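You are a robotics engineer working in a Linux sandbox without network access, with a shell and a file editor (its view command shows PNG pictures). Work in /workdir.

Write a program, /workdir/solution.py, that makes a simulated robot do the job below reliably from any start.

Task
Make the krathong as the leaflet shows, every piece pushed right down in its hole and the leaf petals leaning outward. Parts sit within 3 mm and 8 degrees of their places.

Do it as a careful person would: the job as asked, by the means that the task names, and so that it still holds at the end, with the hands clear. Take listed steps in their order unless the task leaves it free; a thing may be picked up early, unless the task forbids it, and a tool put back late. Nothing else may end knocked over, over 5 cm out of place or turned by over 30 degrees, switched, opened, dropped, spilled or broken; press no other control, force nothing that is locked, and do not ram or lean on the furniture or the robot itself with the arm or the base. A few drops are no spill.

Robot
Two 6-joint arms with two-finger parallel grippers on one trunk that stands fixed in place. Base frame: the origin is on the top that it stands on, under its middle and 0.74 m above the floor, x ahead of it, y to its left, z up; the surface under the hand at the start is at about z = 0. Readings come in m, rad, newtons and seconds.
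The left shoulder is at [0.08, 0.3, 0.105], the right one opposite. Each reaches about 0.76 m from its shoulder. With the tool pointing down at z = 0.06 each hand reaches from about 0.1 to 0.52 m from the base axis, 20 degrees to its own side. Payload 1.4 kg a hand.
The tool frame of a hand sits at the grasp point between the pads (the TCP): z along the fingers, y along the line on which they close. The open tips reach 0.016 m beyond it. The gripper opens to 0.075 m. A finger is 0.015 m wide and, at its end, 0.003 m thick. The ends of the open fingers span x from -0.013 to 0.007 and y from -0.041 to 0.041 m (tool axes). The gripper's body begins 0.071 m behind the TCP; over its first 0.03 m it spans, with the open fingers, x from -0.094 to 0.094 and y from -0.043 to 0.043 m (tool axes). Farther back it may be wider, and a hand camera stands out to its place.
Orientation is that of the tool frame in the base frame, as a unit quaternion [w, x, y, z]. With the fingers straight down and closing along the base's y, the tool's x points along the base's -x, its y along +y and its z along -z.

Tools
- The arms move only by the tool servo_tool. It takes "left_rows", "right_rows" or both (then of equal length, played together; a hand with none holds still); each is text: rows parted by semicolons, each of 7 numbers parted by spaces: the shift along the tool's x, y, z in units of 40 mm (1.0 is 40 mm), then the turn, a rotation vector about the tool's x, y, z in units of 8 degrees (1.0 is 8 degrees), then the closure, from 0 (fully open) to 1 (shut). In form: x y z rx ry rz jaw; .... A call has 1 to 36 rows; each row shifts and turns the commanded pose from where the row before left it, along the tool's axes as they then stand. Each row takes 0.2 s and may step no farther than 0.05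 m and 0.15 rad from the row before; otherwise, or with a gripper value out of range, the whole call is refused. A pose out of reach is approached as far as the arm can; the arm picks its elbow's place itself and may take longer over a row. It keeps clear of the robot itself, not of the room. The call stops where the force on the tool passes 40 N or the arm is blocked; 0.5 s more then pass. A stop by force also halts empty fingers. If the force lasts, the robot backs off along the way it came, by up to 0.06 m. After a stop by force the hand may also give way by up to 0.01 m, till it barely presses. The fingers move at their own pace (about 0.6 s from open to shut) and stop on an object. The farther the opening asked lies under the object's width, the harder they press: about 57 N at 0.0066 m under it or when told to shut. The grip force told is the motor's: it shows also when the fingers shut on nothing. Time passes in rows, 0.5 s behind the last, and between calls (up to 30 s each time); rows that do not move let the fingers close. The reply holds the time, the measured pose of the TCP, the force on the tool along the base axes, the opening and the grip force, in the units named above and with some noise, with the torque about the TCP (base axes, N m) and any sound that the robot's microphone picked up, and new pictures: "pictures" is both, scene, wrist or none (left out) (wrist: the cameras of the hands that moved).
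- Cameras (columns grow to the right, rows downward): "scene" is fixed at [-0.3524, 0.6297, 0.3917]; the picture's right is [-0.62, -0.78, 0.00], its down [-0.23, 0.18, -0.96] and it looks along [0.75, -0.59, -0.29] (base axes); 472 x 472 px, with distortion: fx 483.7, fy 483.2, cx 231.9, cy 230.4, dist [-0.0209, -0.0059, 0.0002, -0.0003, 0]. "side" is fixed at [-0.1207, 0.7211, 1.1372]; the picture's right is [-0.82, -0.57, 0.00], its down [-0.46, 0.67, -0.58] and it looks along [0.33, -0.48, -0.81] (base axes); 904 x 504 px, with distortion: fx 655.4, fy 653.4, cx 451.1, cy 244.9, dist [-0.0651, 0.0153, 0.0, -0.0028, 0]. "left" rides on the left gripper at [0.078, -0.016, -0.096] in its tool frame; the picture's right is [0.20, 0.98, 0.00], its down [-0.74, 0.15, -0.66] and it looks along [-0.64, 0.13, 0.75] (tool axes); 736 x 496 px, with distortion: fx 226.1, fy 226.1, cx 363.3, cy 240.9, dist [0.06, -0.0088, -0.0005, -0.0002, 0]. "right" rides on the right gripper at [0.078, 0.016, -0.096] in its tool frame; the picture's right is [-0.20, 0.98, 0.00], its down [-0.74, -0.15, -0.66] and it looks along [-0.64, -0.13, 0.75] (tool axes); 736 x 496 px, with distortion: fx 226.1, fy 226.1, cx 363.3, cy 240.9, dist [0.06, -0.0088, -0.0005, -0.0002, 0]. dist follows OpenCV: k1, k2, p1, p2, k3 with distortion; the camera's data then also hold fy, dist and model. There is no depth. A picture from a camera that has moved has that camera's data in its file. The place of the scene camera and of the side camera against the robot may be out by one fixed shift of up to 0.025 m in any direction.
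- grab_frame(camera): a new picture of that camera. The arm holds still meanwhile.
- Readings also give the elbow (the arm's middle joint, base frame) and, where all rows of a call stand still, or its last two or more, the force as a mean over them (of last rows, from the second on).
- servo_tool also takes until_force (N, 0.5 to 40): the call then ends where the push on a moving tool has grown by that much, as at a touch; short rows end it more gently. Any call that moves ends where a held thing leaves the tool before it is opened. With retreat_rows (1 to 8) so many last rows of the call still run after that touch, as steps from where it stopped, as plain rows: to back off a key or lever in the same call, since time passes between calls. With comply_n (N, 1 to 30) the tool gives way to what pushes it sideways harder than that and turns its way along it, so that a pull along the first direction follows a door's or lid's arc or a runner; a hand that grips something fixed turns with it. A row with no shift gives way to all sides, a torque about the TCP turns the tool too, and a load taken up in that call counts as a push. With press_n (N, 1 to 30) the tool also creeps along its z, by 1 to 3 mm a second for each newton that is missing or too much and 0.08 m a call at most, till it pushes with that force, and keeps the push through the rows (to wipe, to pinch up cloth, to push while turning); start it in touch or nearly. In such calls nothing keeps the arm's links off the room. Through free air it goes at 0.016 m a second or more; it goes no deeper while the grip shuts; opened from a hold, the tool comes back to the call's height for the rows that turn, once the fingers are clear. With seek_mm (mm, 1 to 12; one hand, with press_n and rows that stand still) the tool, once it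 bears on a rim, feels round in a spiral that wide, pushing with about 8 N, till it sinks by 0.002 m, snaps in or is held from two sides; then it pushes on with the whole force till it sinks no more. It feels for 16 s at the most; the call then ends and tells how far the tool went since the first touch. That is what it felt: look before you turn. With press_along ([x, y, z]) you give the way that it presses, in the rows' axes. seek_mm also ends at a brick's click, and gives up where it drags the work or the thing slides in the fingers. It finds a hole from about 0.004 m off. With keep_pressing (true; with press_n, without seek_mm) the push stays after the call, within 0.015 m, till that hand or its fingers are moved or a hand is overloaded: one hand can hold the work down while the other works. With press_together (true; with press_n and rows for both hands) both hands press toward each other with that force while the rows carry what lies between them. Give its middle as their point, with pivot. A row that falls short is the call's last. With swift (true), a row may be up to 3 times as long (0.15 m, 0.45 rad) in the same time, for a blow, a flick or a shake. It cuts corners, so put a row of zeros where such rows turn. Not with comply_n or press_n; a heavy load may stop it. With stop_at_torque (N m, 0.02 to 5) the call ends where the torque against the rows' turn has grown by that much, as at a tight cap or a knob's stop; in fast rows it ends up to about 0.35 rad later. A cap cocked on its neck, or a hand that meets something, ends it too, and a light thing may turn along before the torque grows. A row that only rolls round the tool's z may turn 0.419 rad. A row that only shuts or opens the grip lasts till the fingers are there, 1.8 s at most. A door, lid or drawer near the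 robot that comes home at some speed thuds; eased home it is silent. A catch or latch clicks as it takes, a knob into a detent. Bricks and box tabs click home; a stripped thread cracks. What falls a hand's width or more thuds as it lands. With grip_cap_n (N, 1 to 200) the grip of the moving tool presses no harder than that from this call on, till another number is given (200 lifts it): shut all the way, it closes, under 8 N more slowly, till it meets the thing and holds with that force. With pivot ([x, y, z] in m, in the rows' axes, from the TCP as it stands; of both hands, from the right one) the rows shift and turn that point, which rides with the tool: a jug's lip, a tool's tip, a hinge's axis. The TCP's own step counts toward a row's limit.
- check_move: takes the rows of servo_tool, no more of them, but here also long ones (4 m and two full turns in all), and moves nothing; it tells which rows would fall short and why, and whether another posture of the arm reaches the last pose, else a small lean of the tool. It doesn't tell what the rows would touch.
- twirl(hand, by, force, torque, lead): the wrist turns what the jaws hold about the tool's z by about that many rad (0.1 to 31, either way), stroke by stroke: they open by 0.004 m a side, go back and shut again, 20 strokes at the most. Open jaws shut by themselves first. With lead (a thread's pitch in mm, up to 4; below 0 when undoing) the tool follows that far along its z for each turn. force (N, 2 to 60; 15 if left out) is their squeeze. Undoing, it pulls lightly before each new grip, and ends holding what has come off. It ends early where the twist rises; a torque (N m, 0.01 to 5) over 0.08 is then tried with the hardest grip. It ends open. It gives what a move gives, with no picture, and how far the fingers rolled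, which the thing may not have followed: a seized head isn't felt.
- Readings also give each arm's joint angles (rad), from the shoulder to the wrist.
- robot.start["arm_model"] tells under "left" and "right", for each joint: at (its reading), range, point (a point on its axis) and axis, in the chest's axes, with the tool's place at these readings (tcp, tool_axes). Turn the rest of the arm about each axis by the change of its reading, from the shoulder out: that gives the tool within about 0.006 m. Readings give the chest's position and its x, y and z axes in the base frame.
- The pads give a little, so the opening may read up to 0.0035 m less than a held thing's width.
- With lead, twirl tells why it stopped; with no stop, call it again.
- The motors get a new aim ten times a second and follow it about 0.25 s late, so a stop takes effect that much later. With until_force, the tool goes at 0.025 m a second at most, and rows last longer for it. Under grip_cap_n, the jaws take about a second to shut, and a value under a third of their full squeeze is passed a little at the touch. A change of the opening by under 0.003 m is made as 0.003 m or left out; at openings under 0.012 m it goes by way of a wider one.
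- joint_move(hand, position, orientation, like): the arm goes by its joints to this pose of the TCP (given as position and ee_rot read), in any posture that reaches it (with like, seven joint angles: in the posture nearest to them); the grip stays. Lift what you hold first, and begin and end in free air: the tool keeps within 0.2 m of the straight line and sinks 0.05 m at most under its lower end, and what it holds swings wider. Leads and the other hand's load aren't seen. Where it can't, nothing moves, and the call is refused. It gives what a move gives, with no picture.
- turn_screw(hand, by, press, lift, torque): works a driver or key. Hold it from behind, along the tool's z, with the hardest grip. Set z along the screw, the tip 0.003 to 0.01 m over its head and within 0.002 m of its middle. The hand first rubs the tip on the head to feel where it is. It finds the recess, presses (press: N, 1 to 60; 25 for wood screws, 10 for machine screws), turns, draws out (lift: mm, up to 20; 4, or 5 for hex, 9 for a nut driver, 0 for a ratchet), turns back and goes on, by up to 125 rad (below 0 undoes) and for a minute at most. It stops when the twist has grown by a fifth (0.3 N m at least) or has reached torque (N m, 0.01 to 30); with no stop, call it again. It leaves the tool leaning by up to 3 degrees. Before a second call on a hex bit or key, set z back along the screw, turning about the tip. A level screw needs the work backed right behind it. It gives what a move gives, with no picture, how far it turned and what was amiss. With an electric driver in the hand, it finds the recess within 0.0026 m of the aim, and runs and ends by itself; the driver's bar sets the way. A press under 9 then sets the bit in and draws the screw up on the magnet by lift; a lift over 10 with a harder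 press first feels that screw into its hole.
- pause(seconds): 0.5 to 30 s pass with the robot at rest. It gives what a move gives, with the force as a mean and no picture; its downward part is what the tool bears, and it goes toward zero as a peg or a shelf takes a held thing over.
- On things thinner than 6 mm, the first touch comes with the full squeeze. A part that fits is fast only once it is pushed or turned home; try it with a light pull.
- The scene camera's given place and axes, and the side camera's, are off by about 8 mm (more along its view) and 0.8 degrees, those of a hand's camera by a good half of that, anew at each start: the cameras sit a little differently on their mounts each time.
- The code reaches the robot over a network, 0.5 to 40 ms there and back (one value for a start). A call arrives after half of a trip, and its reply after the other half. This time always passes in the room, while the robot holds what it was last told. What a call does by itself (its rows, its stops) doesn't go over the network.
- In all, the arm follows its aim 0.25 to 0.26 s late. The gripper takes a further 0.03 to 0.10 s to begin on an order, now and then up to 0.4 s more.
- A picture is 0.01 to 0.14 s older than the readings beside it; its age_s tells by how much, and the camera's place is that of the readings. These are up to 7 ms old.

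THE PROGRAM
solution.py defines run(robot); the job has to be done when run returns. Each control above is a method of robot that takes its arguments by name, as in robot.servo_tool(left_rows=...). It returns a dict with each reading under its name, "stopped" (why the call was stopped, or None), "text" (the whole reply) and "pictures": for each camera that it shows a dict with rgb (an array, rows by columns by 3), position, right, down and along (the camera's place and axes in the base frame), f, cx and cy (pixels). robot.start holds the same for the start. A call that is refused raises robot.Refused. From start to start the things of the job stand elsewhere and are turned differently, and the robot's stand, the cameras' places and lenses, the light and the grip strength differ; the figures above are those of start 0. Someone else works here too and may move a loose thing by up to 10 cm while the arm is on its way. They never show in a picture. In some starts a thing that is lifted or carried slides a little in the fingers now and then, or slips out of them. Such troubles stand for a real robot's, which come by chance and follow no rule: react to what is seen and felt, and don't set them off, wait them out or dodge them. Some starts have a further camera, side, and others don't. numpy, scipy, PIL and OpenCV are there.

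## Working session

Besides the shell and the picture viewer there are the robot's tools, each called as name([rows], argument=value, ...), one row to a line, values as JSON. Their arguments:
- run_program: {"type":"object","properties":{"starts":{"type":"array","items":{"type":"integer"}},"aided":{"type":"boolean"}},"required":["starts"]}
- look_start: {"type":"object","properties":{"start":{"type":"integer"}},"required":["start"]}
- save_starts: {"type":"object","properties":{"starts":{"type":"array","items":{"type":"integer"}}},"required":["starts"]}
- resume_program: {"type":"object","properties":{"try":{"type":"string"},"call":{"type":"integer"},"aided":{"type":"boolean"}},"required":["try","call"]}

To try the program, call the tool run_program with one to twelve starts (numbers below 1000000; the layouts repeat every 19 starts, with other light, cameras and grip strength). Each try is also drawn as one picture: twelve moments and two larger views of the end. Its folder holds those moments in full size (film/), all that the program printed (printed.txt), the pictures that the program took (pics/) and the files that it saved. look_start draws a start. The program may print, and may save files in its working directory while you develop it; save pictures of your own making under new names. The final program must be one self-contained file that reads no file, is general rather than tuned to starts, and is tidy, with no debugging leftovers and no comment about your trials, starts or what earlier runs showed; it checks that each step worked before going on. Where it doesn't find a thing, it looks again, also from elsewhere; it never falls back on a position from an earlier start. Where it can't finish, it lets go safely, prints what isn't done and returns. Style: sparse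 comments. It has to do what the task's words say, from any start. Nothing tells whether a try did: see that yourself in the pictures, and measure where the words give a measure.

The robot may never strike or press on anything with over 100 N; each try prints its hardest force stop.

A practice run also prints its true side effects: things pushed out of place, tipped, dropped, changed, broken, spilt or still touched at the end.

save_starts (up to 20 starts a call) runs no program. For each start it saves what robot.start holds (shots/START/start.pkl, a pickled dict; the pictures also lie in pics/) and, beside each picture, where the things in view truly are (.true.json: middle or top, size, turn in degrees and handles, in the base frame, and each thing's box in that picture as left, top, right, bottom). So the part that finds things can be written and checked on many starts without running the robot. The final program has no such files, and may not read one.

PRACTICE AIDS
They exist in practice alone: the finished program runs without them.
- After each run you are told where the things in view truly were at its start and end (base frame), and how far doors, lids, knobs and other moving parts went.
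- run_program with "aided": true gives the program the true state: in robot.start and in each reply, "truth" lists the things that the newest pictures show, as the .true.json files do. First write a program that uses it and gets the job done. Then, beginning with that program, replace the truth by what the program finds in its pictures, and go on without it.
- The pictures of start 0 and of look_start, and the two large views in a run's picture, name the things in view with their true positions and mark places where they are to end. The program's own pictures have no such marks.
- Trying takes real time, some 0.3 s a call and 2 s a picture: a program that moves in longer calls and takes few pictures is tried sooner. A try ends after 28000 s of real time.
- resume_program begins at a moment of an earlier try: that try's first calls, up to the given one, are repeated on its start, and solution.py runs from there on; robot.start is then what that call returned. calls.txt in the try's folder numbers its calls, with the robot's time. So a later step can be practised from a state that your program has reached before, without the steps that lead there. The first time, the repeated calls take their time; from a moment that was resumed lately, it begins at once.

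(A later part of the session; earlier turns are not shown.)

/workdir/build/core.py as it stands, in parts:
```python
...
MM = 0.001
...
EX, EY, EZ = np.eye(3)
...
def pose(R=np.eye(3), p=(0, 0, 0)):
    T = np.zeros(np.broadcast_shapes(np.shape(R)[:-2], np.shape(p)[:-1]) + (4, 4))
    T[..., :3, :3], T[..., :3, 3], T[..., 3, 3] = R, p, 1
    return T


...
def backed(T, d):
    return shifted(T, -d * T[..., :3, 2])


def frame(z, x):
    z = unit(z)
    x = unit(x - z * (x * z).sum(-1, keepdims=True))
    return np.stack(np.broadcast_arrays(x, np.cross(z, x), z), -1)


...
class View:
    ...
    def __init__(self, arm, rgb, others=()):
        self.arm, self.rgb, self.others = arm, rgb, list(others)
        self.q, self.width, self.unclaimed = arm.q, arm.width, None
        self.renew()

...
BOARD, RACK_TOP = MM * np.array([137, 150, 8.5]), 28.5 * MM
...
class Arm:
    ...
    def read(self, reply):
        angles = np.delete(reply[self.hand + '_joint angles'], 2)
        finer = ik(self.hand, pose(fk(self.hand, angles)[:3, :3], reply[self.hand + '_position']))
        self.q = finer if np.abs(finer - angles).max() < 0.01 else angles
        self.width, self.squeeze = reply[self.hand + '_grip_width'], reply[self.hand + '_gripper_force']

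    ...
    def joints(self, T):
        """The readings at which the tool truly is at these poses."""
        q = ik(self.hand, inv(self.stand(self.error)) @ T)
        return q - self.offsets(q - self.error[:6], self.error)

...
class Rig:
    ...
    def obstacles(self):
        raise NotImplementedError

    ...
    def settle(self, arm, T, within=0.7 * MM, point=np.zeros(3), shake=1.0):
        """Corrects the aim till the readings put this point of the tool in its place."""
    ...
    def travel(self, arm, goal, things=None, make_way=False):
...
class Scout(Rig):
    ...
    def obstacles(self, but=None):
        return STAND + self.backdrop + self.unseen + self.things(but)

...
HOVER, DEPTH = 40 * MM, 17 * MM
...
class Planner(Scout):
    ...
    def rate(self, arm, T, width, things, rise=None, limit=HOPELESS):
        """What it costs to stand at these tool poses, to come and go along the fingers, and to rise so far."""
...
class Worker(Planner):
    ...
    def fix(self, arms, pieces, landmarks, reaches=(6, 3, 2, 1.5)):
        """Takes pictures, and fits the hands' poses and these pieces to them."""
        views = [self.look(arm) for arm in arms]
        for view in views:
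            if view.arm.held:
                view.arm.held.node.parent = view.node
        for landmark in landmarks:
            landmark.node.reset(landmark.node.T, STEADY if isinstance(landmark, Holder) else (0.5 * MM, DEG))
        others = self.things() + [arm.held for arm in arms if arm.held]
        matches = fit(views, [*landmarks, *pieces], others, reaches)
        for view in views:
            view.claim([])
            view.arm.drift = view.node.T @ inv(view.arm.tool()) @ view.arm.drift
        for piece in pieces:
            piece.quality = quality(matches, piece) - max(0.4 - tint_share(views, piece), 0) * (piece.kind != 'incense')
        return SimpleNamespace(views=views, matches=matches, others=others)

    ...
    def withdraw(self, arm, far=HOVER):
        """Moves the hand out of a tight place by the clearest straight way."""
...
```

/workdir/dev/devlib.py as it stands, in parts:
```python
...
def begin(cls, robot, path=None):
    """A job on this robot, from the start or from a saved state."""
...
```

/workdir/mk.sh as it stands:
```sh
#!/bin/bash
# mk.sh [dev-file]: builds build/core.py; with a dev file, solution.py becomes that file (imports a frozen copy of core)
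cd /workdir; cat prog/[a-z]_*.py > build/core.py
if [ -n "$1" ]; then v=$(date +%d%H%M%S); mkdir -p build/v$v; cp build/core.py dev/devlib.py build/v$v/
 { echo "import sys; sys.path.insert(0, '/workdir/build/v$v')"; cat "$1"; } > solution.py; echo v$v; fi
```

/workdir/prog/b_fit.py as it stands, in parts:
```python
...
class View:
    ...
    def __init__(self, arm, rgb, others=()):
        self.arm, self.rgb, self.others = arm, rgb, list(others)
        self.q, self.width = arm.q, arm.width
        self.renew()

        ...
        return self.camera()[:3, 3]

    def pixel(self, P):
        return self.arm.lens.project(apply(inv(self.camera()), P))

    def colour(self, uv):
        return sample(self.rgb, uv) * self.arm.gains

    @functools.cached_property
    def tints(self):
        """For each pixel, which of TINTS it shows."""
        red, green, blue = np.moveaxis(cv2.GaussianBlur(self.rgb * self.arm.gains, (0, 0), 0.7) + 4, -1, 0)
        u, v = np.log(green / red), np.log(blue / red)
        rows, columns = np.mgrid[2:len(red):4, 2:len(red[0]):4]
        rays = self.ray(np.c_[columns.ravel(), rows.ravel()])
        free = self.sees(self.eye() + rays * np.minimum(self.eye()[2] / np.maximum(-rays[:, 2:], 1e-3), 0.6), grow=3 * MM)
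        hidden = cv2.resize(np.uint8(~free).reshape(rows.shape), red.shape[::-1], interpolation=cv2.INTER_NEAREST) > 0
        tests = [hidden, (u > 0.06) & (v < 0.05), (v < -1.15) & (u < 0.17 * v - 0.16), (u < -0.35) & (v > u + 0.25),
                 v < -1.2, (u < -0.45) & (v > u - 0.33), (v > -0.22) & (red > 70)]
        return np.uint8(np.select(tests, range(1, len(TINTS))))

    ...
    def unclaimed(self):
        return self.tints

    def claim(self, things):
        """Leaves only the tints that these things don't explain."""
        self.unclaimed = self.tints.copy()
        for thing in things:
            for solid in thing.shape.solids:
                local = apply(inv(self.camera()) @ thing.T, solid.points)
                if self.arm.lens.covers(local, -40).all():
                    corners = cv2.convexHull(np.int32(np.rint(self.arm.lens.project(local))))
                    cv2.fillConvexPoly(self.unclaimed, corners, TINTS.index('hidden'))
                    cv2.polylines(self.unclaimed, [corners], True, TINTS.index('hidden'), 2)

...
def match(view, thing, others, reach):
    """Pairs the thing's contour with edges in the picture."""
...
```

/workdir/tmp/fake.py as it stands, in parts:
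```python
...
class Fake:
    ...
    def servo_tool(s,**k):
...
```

run_program(starts=[0,1,2,3,5,7])

```text
start 0: the program ran to its end; ended at 1304 s after 814 calls; force stops 0; side effects: kr petal9 broken; picture: runs/026_start0/film.png
truly, at the start (base frame, m): krathong base middle [0.363, 0.012, 0.02], turned -91.0 degrees; marigold flower middle [0.325, -0.245, 0.032], turned -85.0 degrees; marigold flower middle [0.27, -0.305, 0.035], turned -90.0 degrees; marigold flower middle [0.202, -0.343, 0.023], turned 17.0 degrees; globe amaranth flower middle [0.335, -0.129, 0.022], turned -157.0 degrees; globe amaranth flower middle [0.474, -0.338, 0.031], turned -66.0 degrees; globe amaranth flower middle [0.397, -0.434, 0.031], turned -14.0 degrees; folded leaf petal middle [0.141, 0.356, 0.004], turned 114.0 degrees; folded leaf petal middle [0.21, 0.261, 0.013], turned -178.0 degrees; folded leaf petal middle [0.216, 0.162, 0.016], turned -170.0 degrees; folded leaf petal middle [0.339, 0.382, 0.056], turned -87.0 degrees; folded leaf petal middle [0.343, 0.297, 0.056], turned -87.0 degrees; folded leaf petal middle [0.341, 0.155, 0.024], turned -12.0 degrees; folded leaf petal middle [0.424, 0.386, 0.056], turned -87.0 degrees; folded leaf petal middle [0.483, 0.322, 0.012], turned 141.0 degrees; folded leaf petal middle [0.38, 0.185, 0.016], turned -162.0 degrees
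truly, at the end (base frame, m): krathong base middle [0.363, 0.012, 0.02], turned -91.0 degrees; marigold flower middle [0.326, -0.244, 0.032], turned -91.0 degrees; marigold flower middle [0.27, -0.305, 0.035], turned -91.0 degrees; marigold flower middle [0.202, -0.343, 0.023], turned 16.0 degrees; globe amaranth flower middle [0.338, -0.111, 0.01], turned -151.0 degrees; globe amaranth flower middle [0.474, -0.338, 0.031], turned -66.0 degrees; globe amaranth flower middle [0.397, -0.434, 0.031], turned -15.0 degrees; folded leaf petal middle [0.141, 0.356, 0.004], turned 114.0 degrees; folded leaf petal middle [0.206, 0.259, 0.013], turned 179.0 degrees; folded leaf petal middle [0.216, 0.165, 0.016], turned -170.0 degrees; folded leaf petal middle [0.34, 0.382, 0.056], turned -86.0 degrees; folded leaf petal middle [0.344, 0.297, 0.056], turned -86.0 degrees; folded leaf petal middle [0.341, 0.151, 0.023], turned -12.0 degrees; folded leaf petal middle [0.425, 0.386, 0.056], turned -86.0 degrees; folded leaf petal middle [0.497, 0.326, 0.01], turned 137.0 degrees; folded leaf petal middle [0.38, 0.185, 0.016], turned -162.0 degrees

start 1: the program ran to its end; ended at 1401 s after 846 calls; force stops 0; side effects: kr petal5 broken; kr petal6 broken; kr petal8 broken; picture: runs/026_start1/film.png
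truly, at the start (base frame, m): krathong base middle [0.36, -0.003, 0.02], turned -92.0 degrees; marigold flower middle [0.331, -0.378, 0.032], turned -66.0 degrees; marigold flower middle [0.197, -0.337, 0.023], turned 154.0 degrees; marigold flower middle [0.27, -0.385, 0.035], turned -90.0 degrees; globe amaranth flower middle [0.325, -0.158, 0.031], turned -146.0 degrees; globe amaranth flower middle [0.402, -0.448, 0.031], turned 93.0 degrees; globe amaranth flower middle [0.397, -0.266, 0.031], turned 49.0 degrees; folded leaf petal middle [0.213, 0.393, 0.014], turned 148.0 degrees; folded leaf petal middle [0.228, 0.296, 0.016], turned 40.0 degrees; folded leaf petal middle [0.277, 0.21, 0.056], turned -90.0 degrees; folded leaf petal middle [0.371, 0.452, 0.014], turned -59.0 degrees; folded leaf petal middle [0.394, 0.293, 0.016], turned -21.0 degrees; folded leaf petal middle [0.381, 0.139, 0.014], turned 149.0 degrees; folded leaf petal middle [0.481, 0.447, 0.016], turned -130.0 degrees; folded leaf petal middle [0.481, 0.303, 0.016], turned 4.0 degrees; folded leaf petal middle [0.441, 0.215, 0.033], turned 92.0 degrees
truly, at the end (base frame, m): krathong base middle [0.361, -0.003, 0.02], turned -92.0 degrees; marigold flower middle [0.333, -0.378, 0.032], turned -67.0 degrees; marigold flower middle [0.198, -0.336, 0.023], turned 154.0 degrees; marigold flower middle [0.27, -0.385, 0.035], turned -90.0 degrees; globe amaranth flower middle [0.345, -0.161, 0.022], turned -95.0 degrees; globe amaranth flower middle [0.377, -0.412, 0.019], turned -68.0 degrees; globe amaranth flower middle [0.391, -0.264, 0.022], turned 85.0 degrees; folded leaf petal middle [0.21, 0.393, 0.013], turned 148.0 degrees; folded leaf petal middle [0.228, 0.294, 0.016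], turned 40.0 degrees; folded leaf petal middle [0.278, 0.21, 0.056], turned -89.0 degrees; folded leaf petal middle [0.377, 0.454, 0.013], turned -54.0 degrees; folded leaf petal middle [0.394, 0.294, 0.016], turned -23.0 degrees; folded leaf petal middle [0.379, 0.132, 0.011], turned 148.0 degrees; folded leaf petal middle [0.48, 0.449, 0.016], turned -132.0 degrees; folded leaf petal middle [0.482, 0.303, 0.016], turned 4.0 degrees; folded leaf petal middle [0.445, 0.214, 0.033], turned 96.0 degrees

start 2: the program ran to its end; ended at 1268 s after 729 calls; force stops 0; side effects: kr marigold1 broken; kr marigold3 broken; kr amaranth1 broken; picture: runs/026_start2/film.png
truly, at the start (base frame, m): krathong base middle [0.357, -0.113, 0.02], turned 82.0 degrees; marigold flower middle [0.472, -0.661, 0.019], turned 8.0 degrees; marigold flower middle [0.193, -0.48, 0.023], turned 39.0 degrees; marigold flower middle [0.183, -0.411, 0.023], turned -55.0 degrees; globe amaranth flower middle [0.343, -0.278, 0.031], turned 127.0 degrees; globe amaranth flower middle [0.288, -0.289, 0.031], turned -99.0 degrees; globe amaranth flower middle [0.318, -0.415, 0.031], turned 135.0 degrees; folded leaf petal middle [0.155, 0.261, 0.004], turned 23.0 degrees; folded leaf petal middle [0.18, 0.191, 0.006], turned -2.0 degrees; folded leaf petal middle [0.254, 0.04, 0.014], turned 120.0 degrees; folded leaf petal middle [0.3, 0.255, 0.027], turned 101.0 degrees; folded leaf petal middle [0.362, 0.195, 0.056], turned -90.0 degrees; folded leaf petal middle [0.386, 0.032, 0.012], turned -47.0 degrees; folded leaf petal middle [0.385, 0.269, 0.027], turned 92.0 degrees; folded leaf petal middle [0.447, 0.195, 0.056], turned -90.0 degrees; folded leaf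 petal middle [0.472, 0.07, 0.028], turned -98.0 degrees
truly, at the end (base frame, m): krathong base middle [0.357, -0.113, 0.02], turned 82.0 degrees; marigold flower middle [0.483, -0.596, 0.022], turned 40.0 degrees; marigold flower middle [0.193, -0.48, 0.023], turned 37.0 degrees; marigold flower middle [0.183, -0.413, 0.023], turned -52.0 degrees; globe amaranth flower middle [0.394, -0.38, 0.019], turned -24.0 degrees; globe amaranth flower middle [0.333, -0.216, 0.017], turned -133.0 degrees; globe amaranth flower middle [0.323, -0.414, 0.03], turned 146.0 degrees; folded leaf petal middle [0.155, 0.261, 0.004], turned 23.0 degrees; folded leaf petal middle [0.182, 0.19, 0.006], turned -3.0 degrees; folded leaf petal middle [0.254, 0.038, 0.013], turned 121.0 degrees; folded leaf petal middle [0.3, 0.256, 0.027], turned 102.0 degrees; folded leaf petal middle [0.363, 0.196, 0.056], turned -90.0 degrees; folded leaf petal middle [0.386, 0.031, 0.012], turned -46.0 degrees; folded leaf petal middle [0.385, 0.27, 0.027], turned 92.0 degrees; folded leaf petal middle [0.448, 0.196, 0.056], turned -90.0 degrees; folded leaf petal middle [0.472, 0.068, 0.026], turned -97.0 degrees

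start 3: the program crashed; ended at 309 s after 104 calls; force stops 0; side effects: none; picture: runs/026_start3/film.png
truly, at the start (base frame, m): krathong base middle [0.232, -0.065, 0.02], turned 66.0 degrees; marigold flower middle [0.341, -0.334, 0.023], turned 54.0 degrees; marigold flower middle [0.177, -0.365, 0.028], turned -94.0 degrees; marigold flower middle [0.15, -0.437, 0.023], turned 73.0 degrees; globe amaranth flower middle [0.339, -0.233, 0.031], turned 174.0 degrees; globe amaranth flower middle [0.345, -0.485, 0.031], turned 32.0 degrees; globe amaranth flower middle [0.242, -0.293, 0.031], turned 170.0 degrees; folded leaf petal middle [0.131, 0.362, 0.004], turned 26.0 degrees; folded leaf petal middle [0.177, 0.234, 0.016], turned 159.0 degrees; folded leaf petal middle [0.195, 0.084, 0.012], turned 48.0 degrees; folded leaf petal middle [0.353, 0.291, 0.023], turned -151.0 degrees; folded leaf petal middle [0.25, 0.233, 0.027], turned 90.0 degrees; folded leaf petal middle [0.287, 0.059, 0.008], turned 161.0 degrees; folded leaf petal middle [0.332, 0.26, 0.028], turned 102.0 degrees; folded leaf petal middle [0.43, 0.237, 0.016], turned -10.0 degrees; folded leaf petal middle [0.421, 0.164, 0.026], turned -98.0 degrees
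truly, at the end (base frame, m): krathong base middle [0.232, -0.065, 0.02], turned 66.0 degrees; marigold flower middle [0.341, -0.334, 0.023], turned 54.0 degrees; marigold flower middle [0.177, -0.365, 0.028], turned -94.0 degrees; marigold flower middle [0.15, -0.437, 0.023], turned 73.0 degrees; globe amaranth flower middle [0.339, -0.233, 0.031], turned 174.0 degrees; globe amaranth flower middle [0.345, -0.485, 0.031], turned 32.0 degrees; globe amaranth flower middle [0.242, -0.293, 0.031], turned 170.0 degrees; folded leaf petal middle [0.131, 0.362, 0.004], turned 26.0 degrees; folded leaf petal middle [0.177, 0.234, 0.016], turned 159.0 degrees; folded leaf petal middle [0.195, 0.084, 0.012], turned 48.0 degrees; folded leaf petal middle [0.353, 0.291, 0.023], turned -151.0 degrees; folded leaf petal middle [0.25, 0.233, 0.027], turned 90.0 degrees; folded leaf petal middle [0.287, 0.059, 0.008], turned 161.0 degrees; folded leaf petal middle [0.332, 0.26, 0.028], turned 102.0 degrees; folded leaf petal middle [0.43, 0.237, 0.016], turned -10.0 degrees; folded leaf petal middle [0.421, 0.164, 0.026], turned -98.0 degrees
Traceback (most recent call last):
  File "solution.py", line 20, in run
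    S = begin(Dev, robot); S.look_around(); dump(S); n, S.names = true_names(S)
                           ~~~~~~~~~~~~~^^
  File "/workdir/build/v30131818/core.py", line 1524, in look_around
    self.search(self.views)
    ~~~~~~~~~~~^^^^^^^^^^^^
  File "/workdir/build/v30131818/core.py", line 1504, in search
    self.look_closer(piece.centre)
    ~~~~~~~~~~~~~~~~^^^^^^^^^^^^^^
  File "/workdir/build/v30131818/core.py", line 1496, in look_closer
    self.update(views, P[norm((P - spot)[:, :2]) < radius])
    ~~~~~~~~~~~^^^^^^^^^^^^^^^^^^^^^^^^^^^^^^^^^^^^^^^^^^^^
  File "/workdir/build/v30131818/core.py", line 1477, in update
    piece = fitted(showing, piece.kind, piece.T, self.things(), piece.upright)
  File "/workdir/build/v30131818/core.py", line 1247, in fitted
    piece.quality -= max(0.4 - tint_share(views, piece), 0)
                               ~~~~~~~~~~^^^^^^^^^^^^^^
  File "/workdir/build/v30131818/core.py", line 1258, in tint_share
    return votes(views, apply(piece.T, points[np.array(tints) == tint]), [tint]).mean()
           ~~~~~^^^^^^^^^^^^^^^^^^^^^^^^^^^^^^^^^^^^^^^^^^^^^^^^^^^^^^^^^^^^^^^^
  File "/workdir/build/v30131818/core.py", line 1142, in votes
    seen = view.tint_at(P)
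  File "/workdir/build/v30131818/core.py", line 416, in tint_at
    return np.where(inside, self.unclaimed[uv[:, 1] * inside, uv[:, 0] * inside], TINTS.index('hidden'))
                            ~~~~~~~~~~~~~~^^^^^^^^^^^^^^^^^^^^^^^^^^^^^^^^^^^^^^
TypeError: 'NoneType' object is not subscriptable

start 5: the program ran to its end; ended at 1406 s after 847 calls; force stops 0; side effects: kr marigold3 broken; kr amaranth1 broken; kr petal1 broken; picture: runs/026_start5/film.png
truly, at the start (base frame, m): krathong base middle [0.278, -0.095, 0.02], turned -97.0 degrees; marigold flower middle [0.321, -0.561, 0.023], turned -98.0 degrees; marigold flower middle [0.124, -0.399, 0.023], turned -39.0 degrees; marigold flower middle [0.151, -0.499, 0.014], turned -21.0 degrees; globe amaranth flower middle [0.396, -0.303, 0.031], turned 76.0 degrees; globe amaranth flower middle [0.296, -0.256, 0.031], turned 96.0 degrees; globe amaranth flower middle [0.403, -0.424, 0.031], turned 104.0 degrees; folded leaf petal middle [0.181, 0.376, 0.004], turned 65.0 degrees; folded leaf petal middle [0.277, 0.195, 0.056], turned -90.0 degrees; folded leaf petal middle [0.277, 0.11, 0.056], turned -90.0 degrees; folded leaf petal middle [0.428, 0.356, 0.012], turned 46.0 degrees; folded leaf petal middle [0.389, 0.25, 0.025], turned 132.0 degrees; folded leaf petal middle [0.362, 0.11, 0.056], turned -90.0 degrees; folded leaf petal middle [0.48, 0.348, 0.016], turned -131.0 degrees; folded leaf petal middle [0.482, 0.196, 0.016], turned -14.0 degrees; folded leaf petal middle [0.447, 0.11, 0.056], turned -90.0 degrees
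truly, at the end (base frame, m): krathong base middle [0.278, -0.095, 0.02], turned -97.0 degrees; marigold flower middle [0.321, -0.561, 0.023], turned -99.0 degrees; marigold flower middle [0.124, -0.399, 0.023], turned -39.0 degrees; marigold flower middle [0.152, -0.5, 0.014], turned -20.0 degrees; globe amaranth flower middle [0.391, -0.279, 0.02], turned -138.0 degrees; globe amaranth flower middle [0.297, -0.2, 0.022], turned -96.0 degrees; globe amaranth flower middle [0.405, -0.468, 0.021], turned -62.0 degrees; folded leaf petal middle [0.177, 0.376, 0.004], turned 65.0 degrees; folded leaf petal middle [0.278, 0.196, 0.056], turned -90.0 degrees; folded leaf petal middle [0.278, 0.11, 0.056], turned -90.0 degrees; folded leaf petal middle [0.43, 0.358, 0.012], turned 47.0 degrees; folded leaf petal middle [0.393, 0.248, 0.013], turned 148.0 degrees; folded leaf petal middle [0.363, 0.111, 0.056], turned -90.0 degrees; folded leaf petal middle [0.48, 0.353, 0.013], turned -138.0 degrees; folded leaf petal middle [0.483, 0.192, 0.016], turned -12.0 degrees; folded leaf petal middle [0.451, 0.11, 0.055], turned -90.0 degrees

start 7: the program crashed; ended at 289 s after 90 calls; force stops 0; side effects: none; picture: runs/026_start7/film.png
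truly, at the start (base frame, m): krathong base middle [0.27, -0.04, 0.02], turned -179.0 degrees; marigold flower middle [0.296, -0.251, 0.032], turned -176.0 degrees; marigold flower middle [0.195, -0.379, 0.023], turned 157.0 degrees; marigold flower middle [0.27, -0.435, 0.035], turned -90.0 degrees; globe amaranth flower middle [0.385, -0.255, 0.031], turned 127.0 degrees; globe amaranth flower middle [0.383, -0.415, 0.031], turned -65.0 degrees; globe amaranth flower middle [0.294, -0.314, 0.031], turned 115.0 degrees; folded leaf petal middle [0.212, 0.298, 0.014], turned -168.0 degrees; folded leaf petal middle [0.204, 0.214, 0.012], turned -138.0 degrees; folded leaf petal middle [0.277, 0.16, 0.056], turned -90.0 degrees; folded leaf petal middle [0.403, 0.238, 0.016], turned -148.0 degrees; folded leaf petal middle [0.391, 0.208, 0.016], turned -165.0 degrees; folded leaf petal middle [0.423, 0.098, 0.016], turned 92.0 degrees; folded leaf petal middle [0.475, 0.376, 0.013], turned -176.0 degrees; folded leaf petal middle [0.518, 0.261, 0.007], turned -31.0 degrees; folded leaf petal middle [0.481, 0.167, 0.02], turned 112.0 degrees
truly, at the end (base frame, m): krathong base middle [0.27, -0.04, 0.02], turned -179.0 degrees; marigold flower middle [0.296, -0.251, 0.032], turned -176.0 degrees; marigold flower middle [0.195, -0.379, 0.023], turned 157.0 degrees; marigold flower middle [0.27, -0.435, 0.035], turned -90.0 degrees; globe amaranth flower middle [0.385, -0.255, 0.031], turned 127.0 degrees; globe amaranth flower middle [0.383, -0.415, 0.031], turned -65.0 degrees; globe amaranth flower middle [0.294, -0.314, 0.031], turned 115.0 degrees; folded leaf petal middle [0.212, 0.298, 0.014], turned -168.0 degrees; folded leaf petal middle [0.204,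 0.214, 0.012], turned -138.0 degrees; folded leaf petal middle [0.277, 0.16, 0.056], turned -90.0 degrees; folded leaf petal middle [0.403, 0.238, 0.016], turned -148.0 degrees; folded leaf petal middle [0.391, 0.208, 0.016], turned -165.0 degrees; folded leaf petal middle [0.423, 0.098, 0.016], turned 92.0 degrees; folded leaf petal middle [0.475, 0.376, 0.013], turned -176.0 degrees; folded leaf petal middle [0.518, 0.261, 0.007], turned -31.0 degrees; folded leaf petal middle [0.481, 0.167, 0.02], turned 112.0 degrees
Traceback (most recent call last):
  File "solution.py", line 20, in run
    S = begin(Dev, robot); S.look_around(); dump(S); n, S.names = true_names(S)
                           ~~~~~~~~~~~~~^^
  File "/workdir/build/v30131818/core.py", line 1524, in look_around
    self.search(self.views)
    ~~~~~~~~~~~^^^^^^^^^^^^
  File "/workdir/build/v30131818/core.py", line 1504, in search
    self.look_closer(piece.centre)
    ~~~~~~~~~~~~~~~~^^^^^^^^^^^^^^
  File "/workdir/build/v30131818/core.py", line 1496, in look_closer
    self.update(views, P[norm((P - spot)[:, :2]) < radius])
    ~~~~~~~~~~~^^^^^^^^^^^^^^^^^^^^^^^^^^^^^^^^^^^^^^^^^^^^
  File "/workdir/build/v30131818/core.py", line 1477, in update
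    piece = fitted(showing, piece.kind, piece.T, self.things(), piece.upright)
  File "/workdir/build/v30131818/core.py", line 1247, in fitted
    piece.quality -= max(0.4 - tint_share(views, piece), 0)
                               ~~~~~~~~~~^^^^^^^^^^^^^^
  File "/workdir/build/v30131818/core.py", line 1258, in tint_share
    return votes(views, apply(piece.T, points[np.array(tints) == tint]), [tint]).mean()
           ~~~~~^^^^^^^^^^^^^^^^^^^^^^^^^^^^^^^^^^^^^^^^^^^^^^^^^^^^^^^^^^^^^^^^
  File "/workdir/build/v30131818/core.py", line 1142, in votes
    seen = view.tint_at(P)
  File "/workdir/build/v30131818/core.py", line 416, in tint_at
    return np.where(inside, self.unclaimed[uv[:, 1] * inside, uv[:, 0] * inside], TINTS.index('hidden'))
                            ~~~~~~~~~~~~~~^^^^^^^^^^^^^^^^^^^^^^^^^^^^^^^^^^^^^^
TypeError: 'NoneType' object is not subscriptable
```

```bash
cd /workdir; python3 - <<'EOF'
s=open('prog/b_fit.py').read()
s=s.replace("        self.q, self.width, self.unclaimed = arm.q, arm.width, None\n","        self.q, self.width = arm.q, arm.width\n")
s=s.replace("    def claim(self, things):","    @functools.cached_property\n    def unclaimed(self):\n        return self.tints\n\n    def claim(self, things):")
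open('prog/b_fit.py','w').write(s)
s=open('prog/i_work.py').read()
s=s.replace("            view.claim([])\n","")
open('prog/i_work.py','w').write(s)
import re,numpy as np
B={0:['petal9'],1:['petal5','petal6','petal8'],2:['marigold1','marigold3','amaranth1'],5:['marigold3','amaranth1','petal1']}
rows=[]
for n in B:
    for l in open(f'runs/026_start{n}/grips.txt'):
        m=re.match(r'(\w+)@\[.*?\] site (\d) tilt (\d+) cap (\d) (.*)',l);name,site,tilt,cap,rest=m.groups()
        R=[[tuple(map(float,x.strip('!').split('/'))) for x in g.split('>')] for g in rest.split()]
        R=np.array(R);br=name in B[n]
        rows.append((name[:-1],site,cap,n,name[-1],tilt,br,R,rest))
for r in sorted(rows,key=lambda r:r[:4]):
    R=r[7];print(r[0][:3],'site',r[1],'cap',r[2],'s%d#%s'%r[3:5],'t',r[5],'BROKE' if r[6] else '     ','w',np.round(np.percentile(R[...,0],[0,50,100]),1),'f',np.round(np.percentile(R[...,1],[0,50,100]),1),r[8].count('!'))
print()
for r in rows:
    if r[6]: print(r[0][:3],r[1],r[2],r[8])
EOF
grep -h SETB runs/026_*/log.txt
```

```text
ama site 0 cap 1 s0#1 t 2       w [ 0.   0.  22.8] f [ 0.   1.8 44.1] 0
ama site 0 cap 1 s1#3 t 1       w [ 0.  22.8 23.8] f [ 0.   1.  43.4] 0
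ama site 0 cap 1 s2#2 t 1       w [21.3 22.7 24.5] f [0.3 1.8 7.7] 0
ama site 0 cap 1 s5#1 t 1 BROKE w [ 0.   0.1 23. ] f [ 0.   2.8 26. ] 0
ama site 0 cap 2 s0#3 t 1       w [19.7 21.4 23. ] f [ 0.8  3.  11.4] 0
ama site 0 cap 2 s1#1 t 1       w [20.  22.  23.8] f [1.1 2.  6.4] 0
ama site 0 cap 2 s2#3 t 1       w [18.9 20.6 22.4] f [ 0.5  4.4 11.1] 0
ama site 0 cap 2 s5#3 t 1       w [ 0.   0.  22.3] f [ 0.   0.8 32.2] 0
ama site 0 cap 3 s1#2 t 1       w [ 0.   0.  21.7] f [ 0.   2.9 11.4] 0
ama site 0 cap 3 s2#1 t 0 BROKE w [14.3 19.5 21.7] f [ 1.6  6.4 21.6] 0
ama site 0 cap 3 s5#2 t 1       w [ 0.   0.  20.2] f [ 0.   2.8 32.7] 0
mar site 0 cap 1 s0#2 t 4       w [34.3 35.8 36.2] f [0.3 1.1 1.9] 0
mar site 0 cap 1 s1#2 t 4       w [30.5 35.  36.7] f [0.1 0.7 6.1] 0
mar site 0 cap 1 s2#3 t 0 BROKE w [26.9 30.8 35. ] f [ 0.   2.2 21. ] 0
mar site 0 cap 2 s0#1 t 5       w [31.2 33.4 35.3] f [1.2 2.2 4.4] 0
mar site 0 cap 2 s1#3 t 5       w [29.7 31.5 34.3] f [0.9 5.  8.9] 0
mar site 0 cap 3 s0#3 t 5       w [30.7 32.2 33.8] f [ 2.3  4.4 11.2] 0
mar site 0 cap 3 s1#1 t 2       w [30.  31.4 35. ] f [ 1.5  2.6 12.1] 0
mar site 0 cap 3 s2#2 t 4       w [30.4 31.8 33.9] f [ 1.9  4.6 11.4] 0
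mar site 0 cap 3 s5#1 t 5       w [30.1 32.  34.3] f [ 2.5  4.  12.5] 0
mar site 1 cap 1 s5#3 t 54 BROKE w [4.1 5.8 6.7] f [ 0.8  5.1 56.6] 0
mar site 1 cap 2 s2#1 t 82 BROKE w [0.  0.  5.3] f [ 0.   8.7 44.4] 0
pet site 0 cap 1 s0#5 t 0       w [42.  44.3 44.9] f [0.2 1.1 2.8] 0
pet site 0 cap 1 s0#3 t 107       w [40.8 42.2 45.1] f [0.7 2.  9.3] 0
pet site 0 cap 1 s1#2 t 107       w [41.5 43.4 44.7] f [0.5 1.9 3.5] 0
pet site 0 cap 1 s1#7 t 107       w [42.3 44.6 46. ] f [0.3 1.2 8. ] 0
pet site 0 cap 1 s2#8 t 1       w [41.6 45.5 45.8] f [0.4 0.8 2.9] 0
pet site 0 cap 1 s2#6 t 116       w [42.3 43.  43.7] f [0.6 2.2 8.1] 0
pet site 0 cap 1 s5#2 t 0       w [41.9 43.3 44.4] f [0.5 2.  4.5] 0
pet site 0 cap 1 s5#5 t 61       w [40.9 43.5 46. ] f [0.2 1.6 3.1] 0
pet site 0 cap 2 s0#4 t 0       w [41.3 41.8 42.7] f [1.6 2.7 4. ] 0
pet site 0 cap 2 s0#8 t 118       w [40.6 41.5 44.2] f [1.  2.7 4.2] 0
pet site 0 cap 2 s1#3 t 0       w [41.  42.8 44.2] f [0.7 2.9 9.1] 0
pet site 0 cap 2 s1#4 t 97       w [41.  41.6 43.5] f [ 1.6  3.2 10.2] 0
pet site 0 cap 2 s2#9 t 84       w [38.1 42.3 45.1] f [ 1.2  2.  10.5] 0
pet site 0 cap 2 s5#6 t 1       w [40.7 41.4 42.6] f [1.9 3.  8.9] 0
pet site 0 cap 2 s5#7 t 106       w [40.5 41.9 43.5] f [1.3 2.6 9.4] 0
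pet site 0 cap 3 s0#7 t 1       w [39.6 41.3 43.7] f [1.3 3.1 4.9] 0
pet site 0 cap 3 s0#6 t 49       w [39.1 39.8 42.7] f [ 1.6  4.  18.1] 0
pet site 0 cap 3 s1#9 t 78       w [40.  40.9 43. ] f [1.2 3.2 4.8] 0
pet site 0 cap 3 s2#5 t 0       w [39.9 41.4 43. ] f [1.  3.6 8.5] 0
pet site 0 cap 3 s2#4 t 58       w [39.5 41.1 43. ] f [ 1.7  3.5 11.7] 0
pet site 0 cap 3 s5#3 t 1       w [39.8 40.8 43.5] f [1.  3.5 5.8] 0
pet site 0 cap 3 s5#9 t 1       w [40.9 41.6 43. ] f [2.  3.6 6.6] 0
pet site 0 cap 3 s5#8 t 106       w [39.3 41.4 43. ] f [1.3 3.2 5.7] 0
pet site 1 cap 1 s1#5 t 107 BROKE w [14.5 19.1 19.5] f [ 0.4  1.3 15.9] 0
pet site 1 cap 1 s2#2 t 75       w [16.1 18.5 19.2] f [ 0.2  1.4 17.4] 0
pet site 1 cap 1 s5#1 t 78 BROKE w [15.2 18.8 20. ] f [0.3 1.3 6.4] 0
pet site 1 cap 2 s0#2 t 78       w [15.6 19.  19.9] f [1.1 3.  5.7] 0
pet site 1 cap 2 s1#1 t 95       w [17.  18.7 19. ] f [0.9 1.8 8.2] 0
pet site 1 cap 2 s2#3 t 94       w [15.4 17.1 19.2] f [ 1.   2.4 12.5] 0
pet site 1 cap 2 s5#4 t 96       w [15.4 17.7 19.1] f [ 0.7  2.2 11.3] 0
pet site 1 cap 3 s0#9 t 106 BROKE w [ 8.4 14.2 18.5] f [ 1.5  6.7 36.1] 0
pet site 1 cap 3 s1#6 t 95 BROKE w [14.7 15.4 18.5] f [ 1.1  4.9 18.5] 0
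pet site 1 cap 3 s1#8 t 107 BROKE w [15.  16.5 18. ] f [ 2.   3.4 16.5] 0

pet 1 3 18.0/1.7>18.0/1.5>18.0/2.1 18.5/1.9>15.4/6.0>15.4/6.6 17.0/14.2>14.6/6.3>14.6/6.6 16.8/1.8>13.9/6.9>13.7/6.8 15.4/12.6>13.2/5.9>13.2/6.4 15.4/2.1>12.5/7.0>12.5/7.3 11.0/17.7>8.4/30.2>8.4/30.3 10.1/32.9>8.4/35.8>8.4/36.1
pet 1 3 18.5/1.8>16.3/5.5>16.3/5.6 16.0/17.9>15.5/6.1>15.5/6.3 17.0/2.6>17.0/2.8>17.0/2.9 17.5/1.1>15.2/5.5>15.0/5.6 15.2/4.8>15.2/4.5>15.2/5.3 15.2/4.6>15.5/4.9>15.5/4.3 15.2/4.6>15.2/4.9>15.2/4.5 14.7/18.5>14.7/6.0>14.7/7.0
pet 1 1 19.0/0.9>19.0/1.2>19.0/1.3 19.2/1.4>19.2/1.1>19.2/1.2 19.5/1.3>19.2/0.9>19.2/0.4 19.5/1.6>19.5/0.9>19.5/1.2 18.7/2.2>18.7/1.0>18.7/1.6 18.2/3.1>18.2/2.7>18.2/3.0 19.5/1.0>19.5/1.3>19.5/1.1 16.0/15.9>14.5/6.1>14.7/5.7
pet 1 3 17.5/3.5>17.5/3.0>17.5/3.2 18.0/2.2>18.0/2.2>18.0/2.4 18.0/15.8>16.3/5.2>16.3/5.8 15.5/5.1>15.5/6.0>15.5/5.7 17.0/16.5>15.0/6.9>15.0/6.9 16.0/3.5>16.0/4.0>16.0/3.4 16.5/2.9>16.5/2.4>16.5/2.4 16.8/2.0>16.8/2.1>16.8/2.1
mar 0 1 33.6/0.0>30.8/4.4>30.8/4.8 33.9/1.0>33.9/1.5>33.9/0.4 35.0/0.8>35.0/0.4>35.0/1.0 35.0/0.4>28.0/21.0>26.9/6.3 30.1/6.8>29.4/2.9>29.4/2.8 30.8/2.2>30.8/1.2>30.8/2.0 31.5/9.6>31.5/2.1>31.5/2.0 29.0/8.2>28.0/4.5>28.0/4.0
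mar 1 2 5.3/6.6>5.3/6.0>5.3/6.0 4.9/6.9>5.3/6.3>5.3/6.4 0.3/0.0>0.3/0.0>0.3/0.0 0.0/44.4>0.0/44.3>0.0/44.3 0.0/33.9>0.0/33.3>0.0/33.9 0.0/10.7>0.0/10.5>0.0/10.7 0.0/0.0>0.0/0.1>0.0/0.0 0.0/34.1>0.0/33.5>0.0/33.8
ama 0 3 21.0/6.6>20.6/3.9>20.6/4.2 21.0/12.6>19.9/5.7>19.9/6.1 21.7/3.1>21.7/3.1>21.7/2.7 20.3/7.7>19.9/6.2>19.9/6.0 19.2/8.8>14.3/21.6>15.0/6.6 14.7/18.4>15.0/7.1>15.0/7.0 17.5/1.6>15.0/7.2>15.0/6.9 16.8/13.2>15.4/5.4>15.4/5.7
mar 1 1 6.7/1.0>6.7/0.8>6.7/0.8 6.2/5.0>6.2/3.8>6.0/3.5 6.4/2.6>6.4/2.0>6.4/2.3 5.5/6.7>5.7/5.7>5.7/6.1 6.2/4.8>6.2/3.7>6.2/4.3 5.3/6.2>5.5/5.7>5.7/6.4 5.1/6.5>5.3/6.0>5.5/5.2 4.1/56.6>4.6/6.4>4.6/5.8
ama 0 1 21.6/7.6>20.9/4.1>20.9/4.6 23.0/0.9>23.0/1.6>23.0/1.3 20.0/7.0>18.2/5.8>18.2/5.9 0.2/0.1>0.2/0.0>0.2/0.1 0.0/25.7>0.0/25.6>0.0/26.0 0.0/0.0>0.0/0.1>0.0/0.0 0.0/8.7>0.0/8.4>0.0/8.4 0.0/0.1>0.0/0.0>0.0/0.0
pet 1 1 17.7/0.8>17.7/0.3>17.7/1.3 20.0/1.0>20.0/1.0>20.0/1.3 19.1/0.8>19.1/0.9>19.1/1.3 19.6/2.3>19.6/1.1>19.3/0.6 18.6/1.9>18.6/1.6>18.6/1.0 18.2/2.5>17.9/2.3>17.9/2.8 19.3/1.9>19.1/1.3>19.1/0.7 16.8/1.6>15.2/6.0>15.4/6.4
```

```bash
cd /workdir
cat > dev/bar.py <<'EOF'
from devlib import *
from core import *
class Dev(Tracer, Worker):
    def raw(self, arm, widths, tiny=0, **k):
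        r = self.robot.robot.servo_tool(**{arm.hand + '_rows': ';'.join('0 0 %g 0 0 0 %.5f' % (tiny * (-1) ** i, 1 - w / 75) for i, w in enumerate(widths))}, **k)
        arm.read(r); arm.asked = widths[-1] * MM; dt = r['time_s'] - getattr(self, 't', 0); self.t = r['time_s']
        return '%.1f/%.0f@%.1f%s' % (arm.width * 1e3, arm.squeeze, dt, '!' if r['stopped'] else '')
def run(robot):
    S = begin(Dev, robot, '/workdir/runs/021_start9/map.pkl'); arm, rack = S.right, S.racks[1]
    T = np.array([rack.T @ pose(frame(-EZ, s * EY), (x, y, RACK_TOP + 6 * MM)) for s in (1, -1) for x in (-.085, 0) for y in np.arange(-.1, .1, .01)])
    T = T[S.rate(arm, T, .05, S.obstacles(rack)).argmin()]; arm.asked = .05
    S.travel(arm, arm.joints(backed(T, HOVER))); S.fix([arm], [], [rack]); S.settle(arm, backed(T, .014)); S.settle(arm, T)
    print(S.raw(arm, [24]), S.raw(arm, [32]), S.raw(arm, [24]), S.raw(arm, [32]))
    for tiny in (0, .003):
        for start in (29.5, 34):
            for ask in (25.5, 25, 24.5, 24, 23.5, 23, 22):
                out = []
                for n in range(3):
                    S.raw(arm, [40]); S.raw(arm, [start]); out.append(S.raw(arm, [ask], tiny) + '>' + S.raw(arm, [ask] * 3, .003).split('@')[0])
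                print(tiny, start, ask, ' '.join(out))
    S.raw(arm, [45]); S.withdraw(arm)
EOF
./mk.sh dev/bar.py
```

```text
v30134739
```

resume_program(try="021_start9", call=80)

```text
start 9: the program ran to its end; ended at 614 s after 347 calls; force stops 0; side effects: none; picture: runs/027_start9/film.png
truly, at the start (base frame, m): krathong base middle [0.355, -0.105, 0.02], turned -90.0 degrees; marigold flower middle [0.283, -0.277, 0.032], turned 169.0 degrees; marigold flower middle [0.27, -0.405, 0.035], turned -90.0 degrees; marigold flower middle [0.195, -0.472, 0.023], turned 48.0 degrees; globe amaranth flower middle [0.43, -0.242, 0.022], turned 45.0 degrees; globe amaranth flower middle [0.328, -0.533, 0.031], turned -89.0 degrees; globe amaranth flower middle [0.299, -0.338, 0.031], turned -83.0 degrees; folded leaf petal middle [0.221, 0.318, 0.016], turned -3.0 degrees; folded leaf petal middle [0.277, 0.195, 0.056], turned -90.0 degrees; folded leaf petal middle [0.277, 0.11, 0.056], turned -90.0 degrees; folded leaf petal middle [0.347, 0.32, 0.056], turned -131.0 degrees; folded leaf petal middle [0.362, 0.195, 0.056], turned -90.0 degrees; folded leaf petal middle [0.362, 0.11, 0.056], turned -90.0 degrees; folded leaf petal middle [0.438, 0.291, 0.033], turned -115.0 degrees; folded leaf petal middle [0.503, 0.201, 0.013], turned -146.0 degrees; folded leaf petal middle [0.384, 0.039, 0.014], turned 154.0 degrees
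truly, at the end (base frame, m): krathong base middle [0.355, -0.105, 0.02], turned -90.0 degrees; marigold flower middle [0.282, -0.277, 0.032], turned 169.0 degrees; marigold flower middle [0.269, -0.405, 0.035], turned -90.0 degrees; marigold flower middle [0.195, -0.472, 0.023], turned 48.0 degrees; globe amaranth flower middle [0.43, -0.242, 0.022], turned 45.0 degrees; globe amaranth flower middle [0.326, -0.533, 0.031], turned -89.0 degrees; globe amaranth flower middle [0.298, -0.338, 0.031], turned -84.0 degrees; folded leaf petal middle [0.221, 0.318, 0.016], turned -3.0 degrees; folded leaf petal middle [0.277, 0.195, 0.056], turned -90.0 degrees; folded leaf petal middle [0.277, 0.11, 0.056], turned -90.0 degrees; folded leaf petal middle [0.347, 0.32, 0.056], turned -131.0 degrees; folded leaf petal middle [0.362, 0.195, 0.056], turned -90.0 degrees; folded leaf petal middle [0.362, 0.11, 0.056], turned -90.0 degrees; folded leaf petal middle [0.438, 0.291, 0.033], turned -115.0 degrees; folded leaf petal middle [0.503, 0.201, 0.013], turned -146.0 degrees; folded leaf petal middle [0.384, 0.039, 0.014], turned 154.0 degrees
26.0/16@277.2 31.9/0@0.9 26.0/16@0.9 31.9/0@1.0
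0 29.5 25.5 26.0/51@0.7>25.7/51 25.7/51@1.1>25.7/50 26.0/15@0.7>25.7/50
0 29.5 25 26.0/6@0.9>26.0/6 26.0/10@1.3>26.0/11 26.0/10@1.4>26.0/10
0 29.5 24.5 26.0/16@0.8>26.0/16 26.0/16@0.9>26.0/16 26.0/16@1.2>26.0/16
0 29.5 24 26.0/16@0.9>26.0/17 26.0/17@1.0>26.0/17 26.0/16@0.7>26.0/16
0 29.5 23.5 26.0/20@0.9>26.0/21 26.0/21@0.8>26.0/21 26.0/21@1.1>26.0/22
0 29.5 23 26.0/25@0.8>26.0/26 26.0/26@0.9>26.0/26 26.0/25@1.0>26.0/26
0 29.5 22 26.0/32@0.9>26.0/32 26.0/32@1.0>26.0/32 26.0/31@0.7>26.0/32
0 34 25.5 25.7/50@1.1>25.7/50 26.0/15@0.8>25.7/50 25.7/50@2.0>25.7/50
0 34 25 26.0/6@0.8>26.0/6 26.0/10@1.7>26.0/10 26.0/10@1.5>26.0/10
0 34 24.5 26.0/15@1.1>26.0/16 26.0/15@1.2>26.0/15 26.0/15@0.7>26.0/16
0 34 24 26.0/17@1.0>26.0/16 26.0/17@0.9>26.0/16 26.0/16@0.9>26.0/17
0 34 23.5 26.0/21@1.0>26.0/21 26.0/21@0.9>26.0/21 26.0/21@1.0>26.0/21
0 34 23 26.0/26@0.9>26.0/26 26.0/26@1.0>26.0/26 26.0/26@0.9>26.0/26
0 34 22 26.0/32@0.9>26.0/32 26.0/31@0.9>26.0/32 26.0/32@0.9>26.0/32
0.003 29.5 25.5 26.0/50@0.7>25.7/50 26.0/51@0.7>25.7/51 26.0/50@0.8>25.7/50
0.003 29.5 25 26.0/6@0.9>26.0/6 26.0/11@1.3>26.0/10 26.0/10@1.4>26.0/11
0.003 29.5 24.5 26.0/16@0.8>26.0/16 26.0/16@1.1>26.0/16 26.0/16@0.8>26.0/16
0.003 29.5 24 26.0/16@0.7>26.0/17 26.0/16@1.0>26.0/16 26.0/17@0.7>26.0/17
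0.003 29.5 23.5 26.0/21@0.9>26.0/21 26.0/21@1.0>26.0/21 26.0/21@0.9>26.0/21
0.003 29.5 23 26.0/26@1.0>26.0/26 26.0/26@0.9>26.0/26 26.0/26@0.8>26.0/26
0.003 29.5 22 26.0/32@0.9>26.0/32 26.0/32@0.8>26.0/32 26.0/31@0.9>26.0/32
0.003 34 25.5 26.0/20@0.8>26.0/50 26.0/51@1.1>26.0/51 26.0/51@1.2>26.0/51
0.003 34 25 26.0/6@0.9>26.0/6 26.0/11@1.5>26.0/10 26.0/10@1.2>26.0/11
0.003 34 24.5 26.0/15@1.1>26.0/16 26.0/15@1.2>26.0/16 26.0/16@1.1>26.0/16
0.003 34 24 26.0/17@0.8>26.0/17 26.0/16@0.9>26.0/16 26.0/16@1.0>26.0/16
0.003 34 23.5 26.0/21@1.3>26.0/21 26.0/22@1.1>26.0/22 26.0/21@0.7>26.0/21
0.003 34 23 26.0/23@0.9>26.0/23 26.0/26@1.0>26.0/26 26.0/26@0.9>26.0/26
0.003 34 22 26.0/32@1.0>26.0/32 26.0/33@0.9>26.0/33 26.0/31@1.2>26.0/32
```

```bash
cd /workdir; python3 - <<'EOF'
s=open('dev/bar.py').read()
a=s.index("    print(S.raw(arm, [24])"); b=s.index("    S.raw(arm, [45]); S.withdraw")
s=s[:a]+'''    def trial(name, rows, after, start=30, tiny=.003, n=2, **k):
        out = []
        for _ in range(n):
            S.raw(arm, [38], grip_cap_n=200) if k else S.raw(arm, [38]); o = S.raw(arm, [start]).split('/')[0]
            out.append(o + ':' + S.raw(arm, rows, tiny, **k) + '>' + S.raw(arm, [after] * 4, .003))
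        print(name, rows, after, k, ' | '.join(out))
    S.raw(arm, [24])
    for ask in (26.6, 26.3, 26.1, 25.9, 25.75, 25.6, 25.4, 25.3, 25.2, 25.1, 24.9, 24.7): trial('fine', [ask], ask)
    for ask in (25.5, 25.5, 25):
        for hold in (26, 26.6, 27.2): trial('two', [ask, hold], hold)
    for ask in (24.5, 24):
        for hold in (25.5, 26, 26.5): trial('later', [ask], hold)
    for cap in (1, 3, 7, 12):
        trial('cap', [25.5], 25.5, grip_cap_n=cap); trial('cap', [23], 23, grip_cap_n=cap); trial('cap', [0], 0, tiny=0, n=4, grip_cap_n=cap)
'''+s[b:]
open('dev/bar.py','w').write(s)
EOF
./mk.sh dev/bar.py
```

```text
v30135743
```

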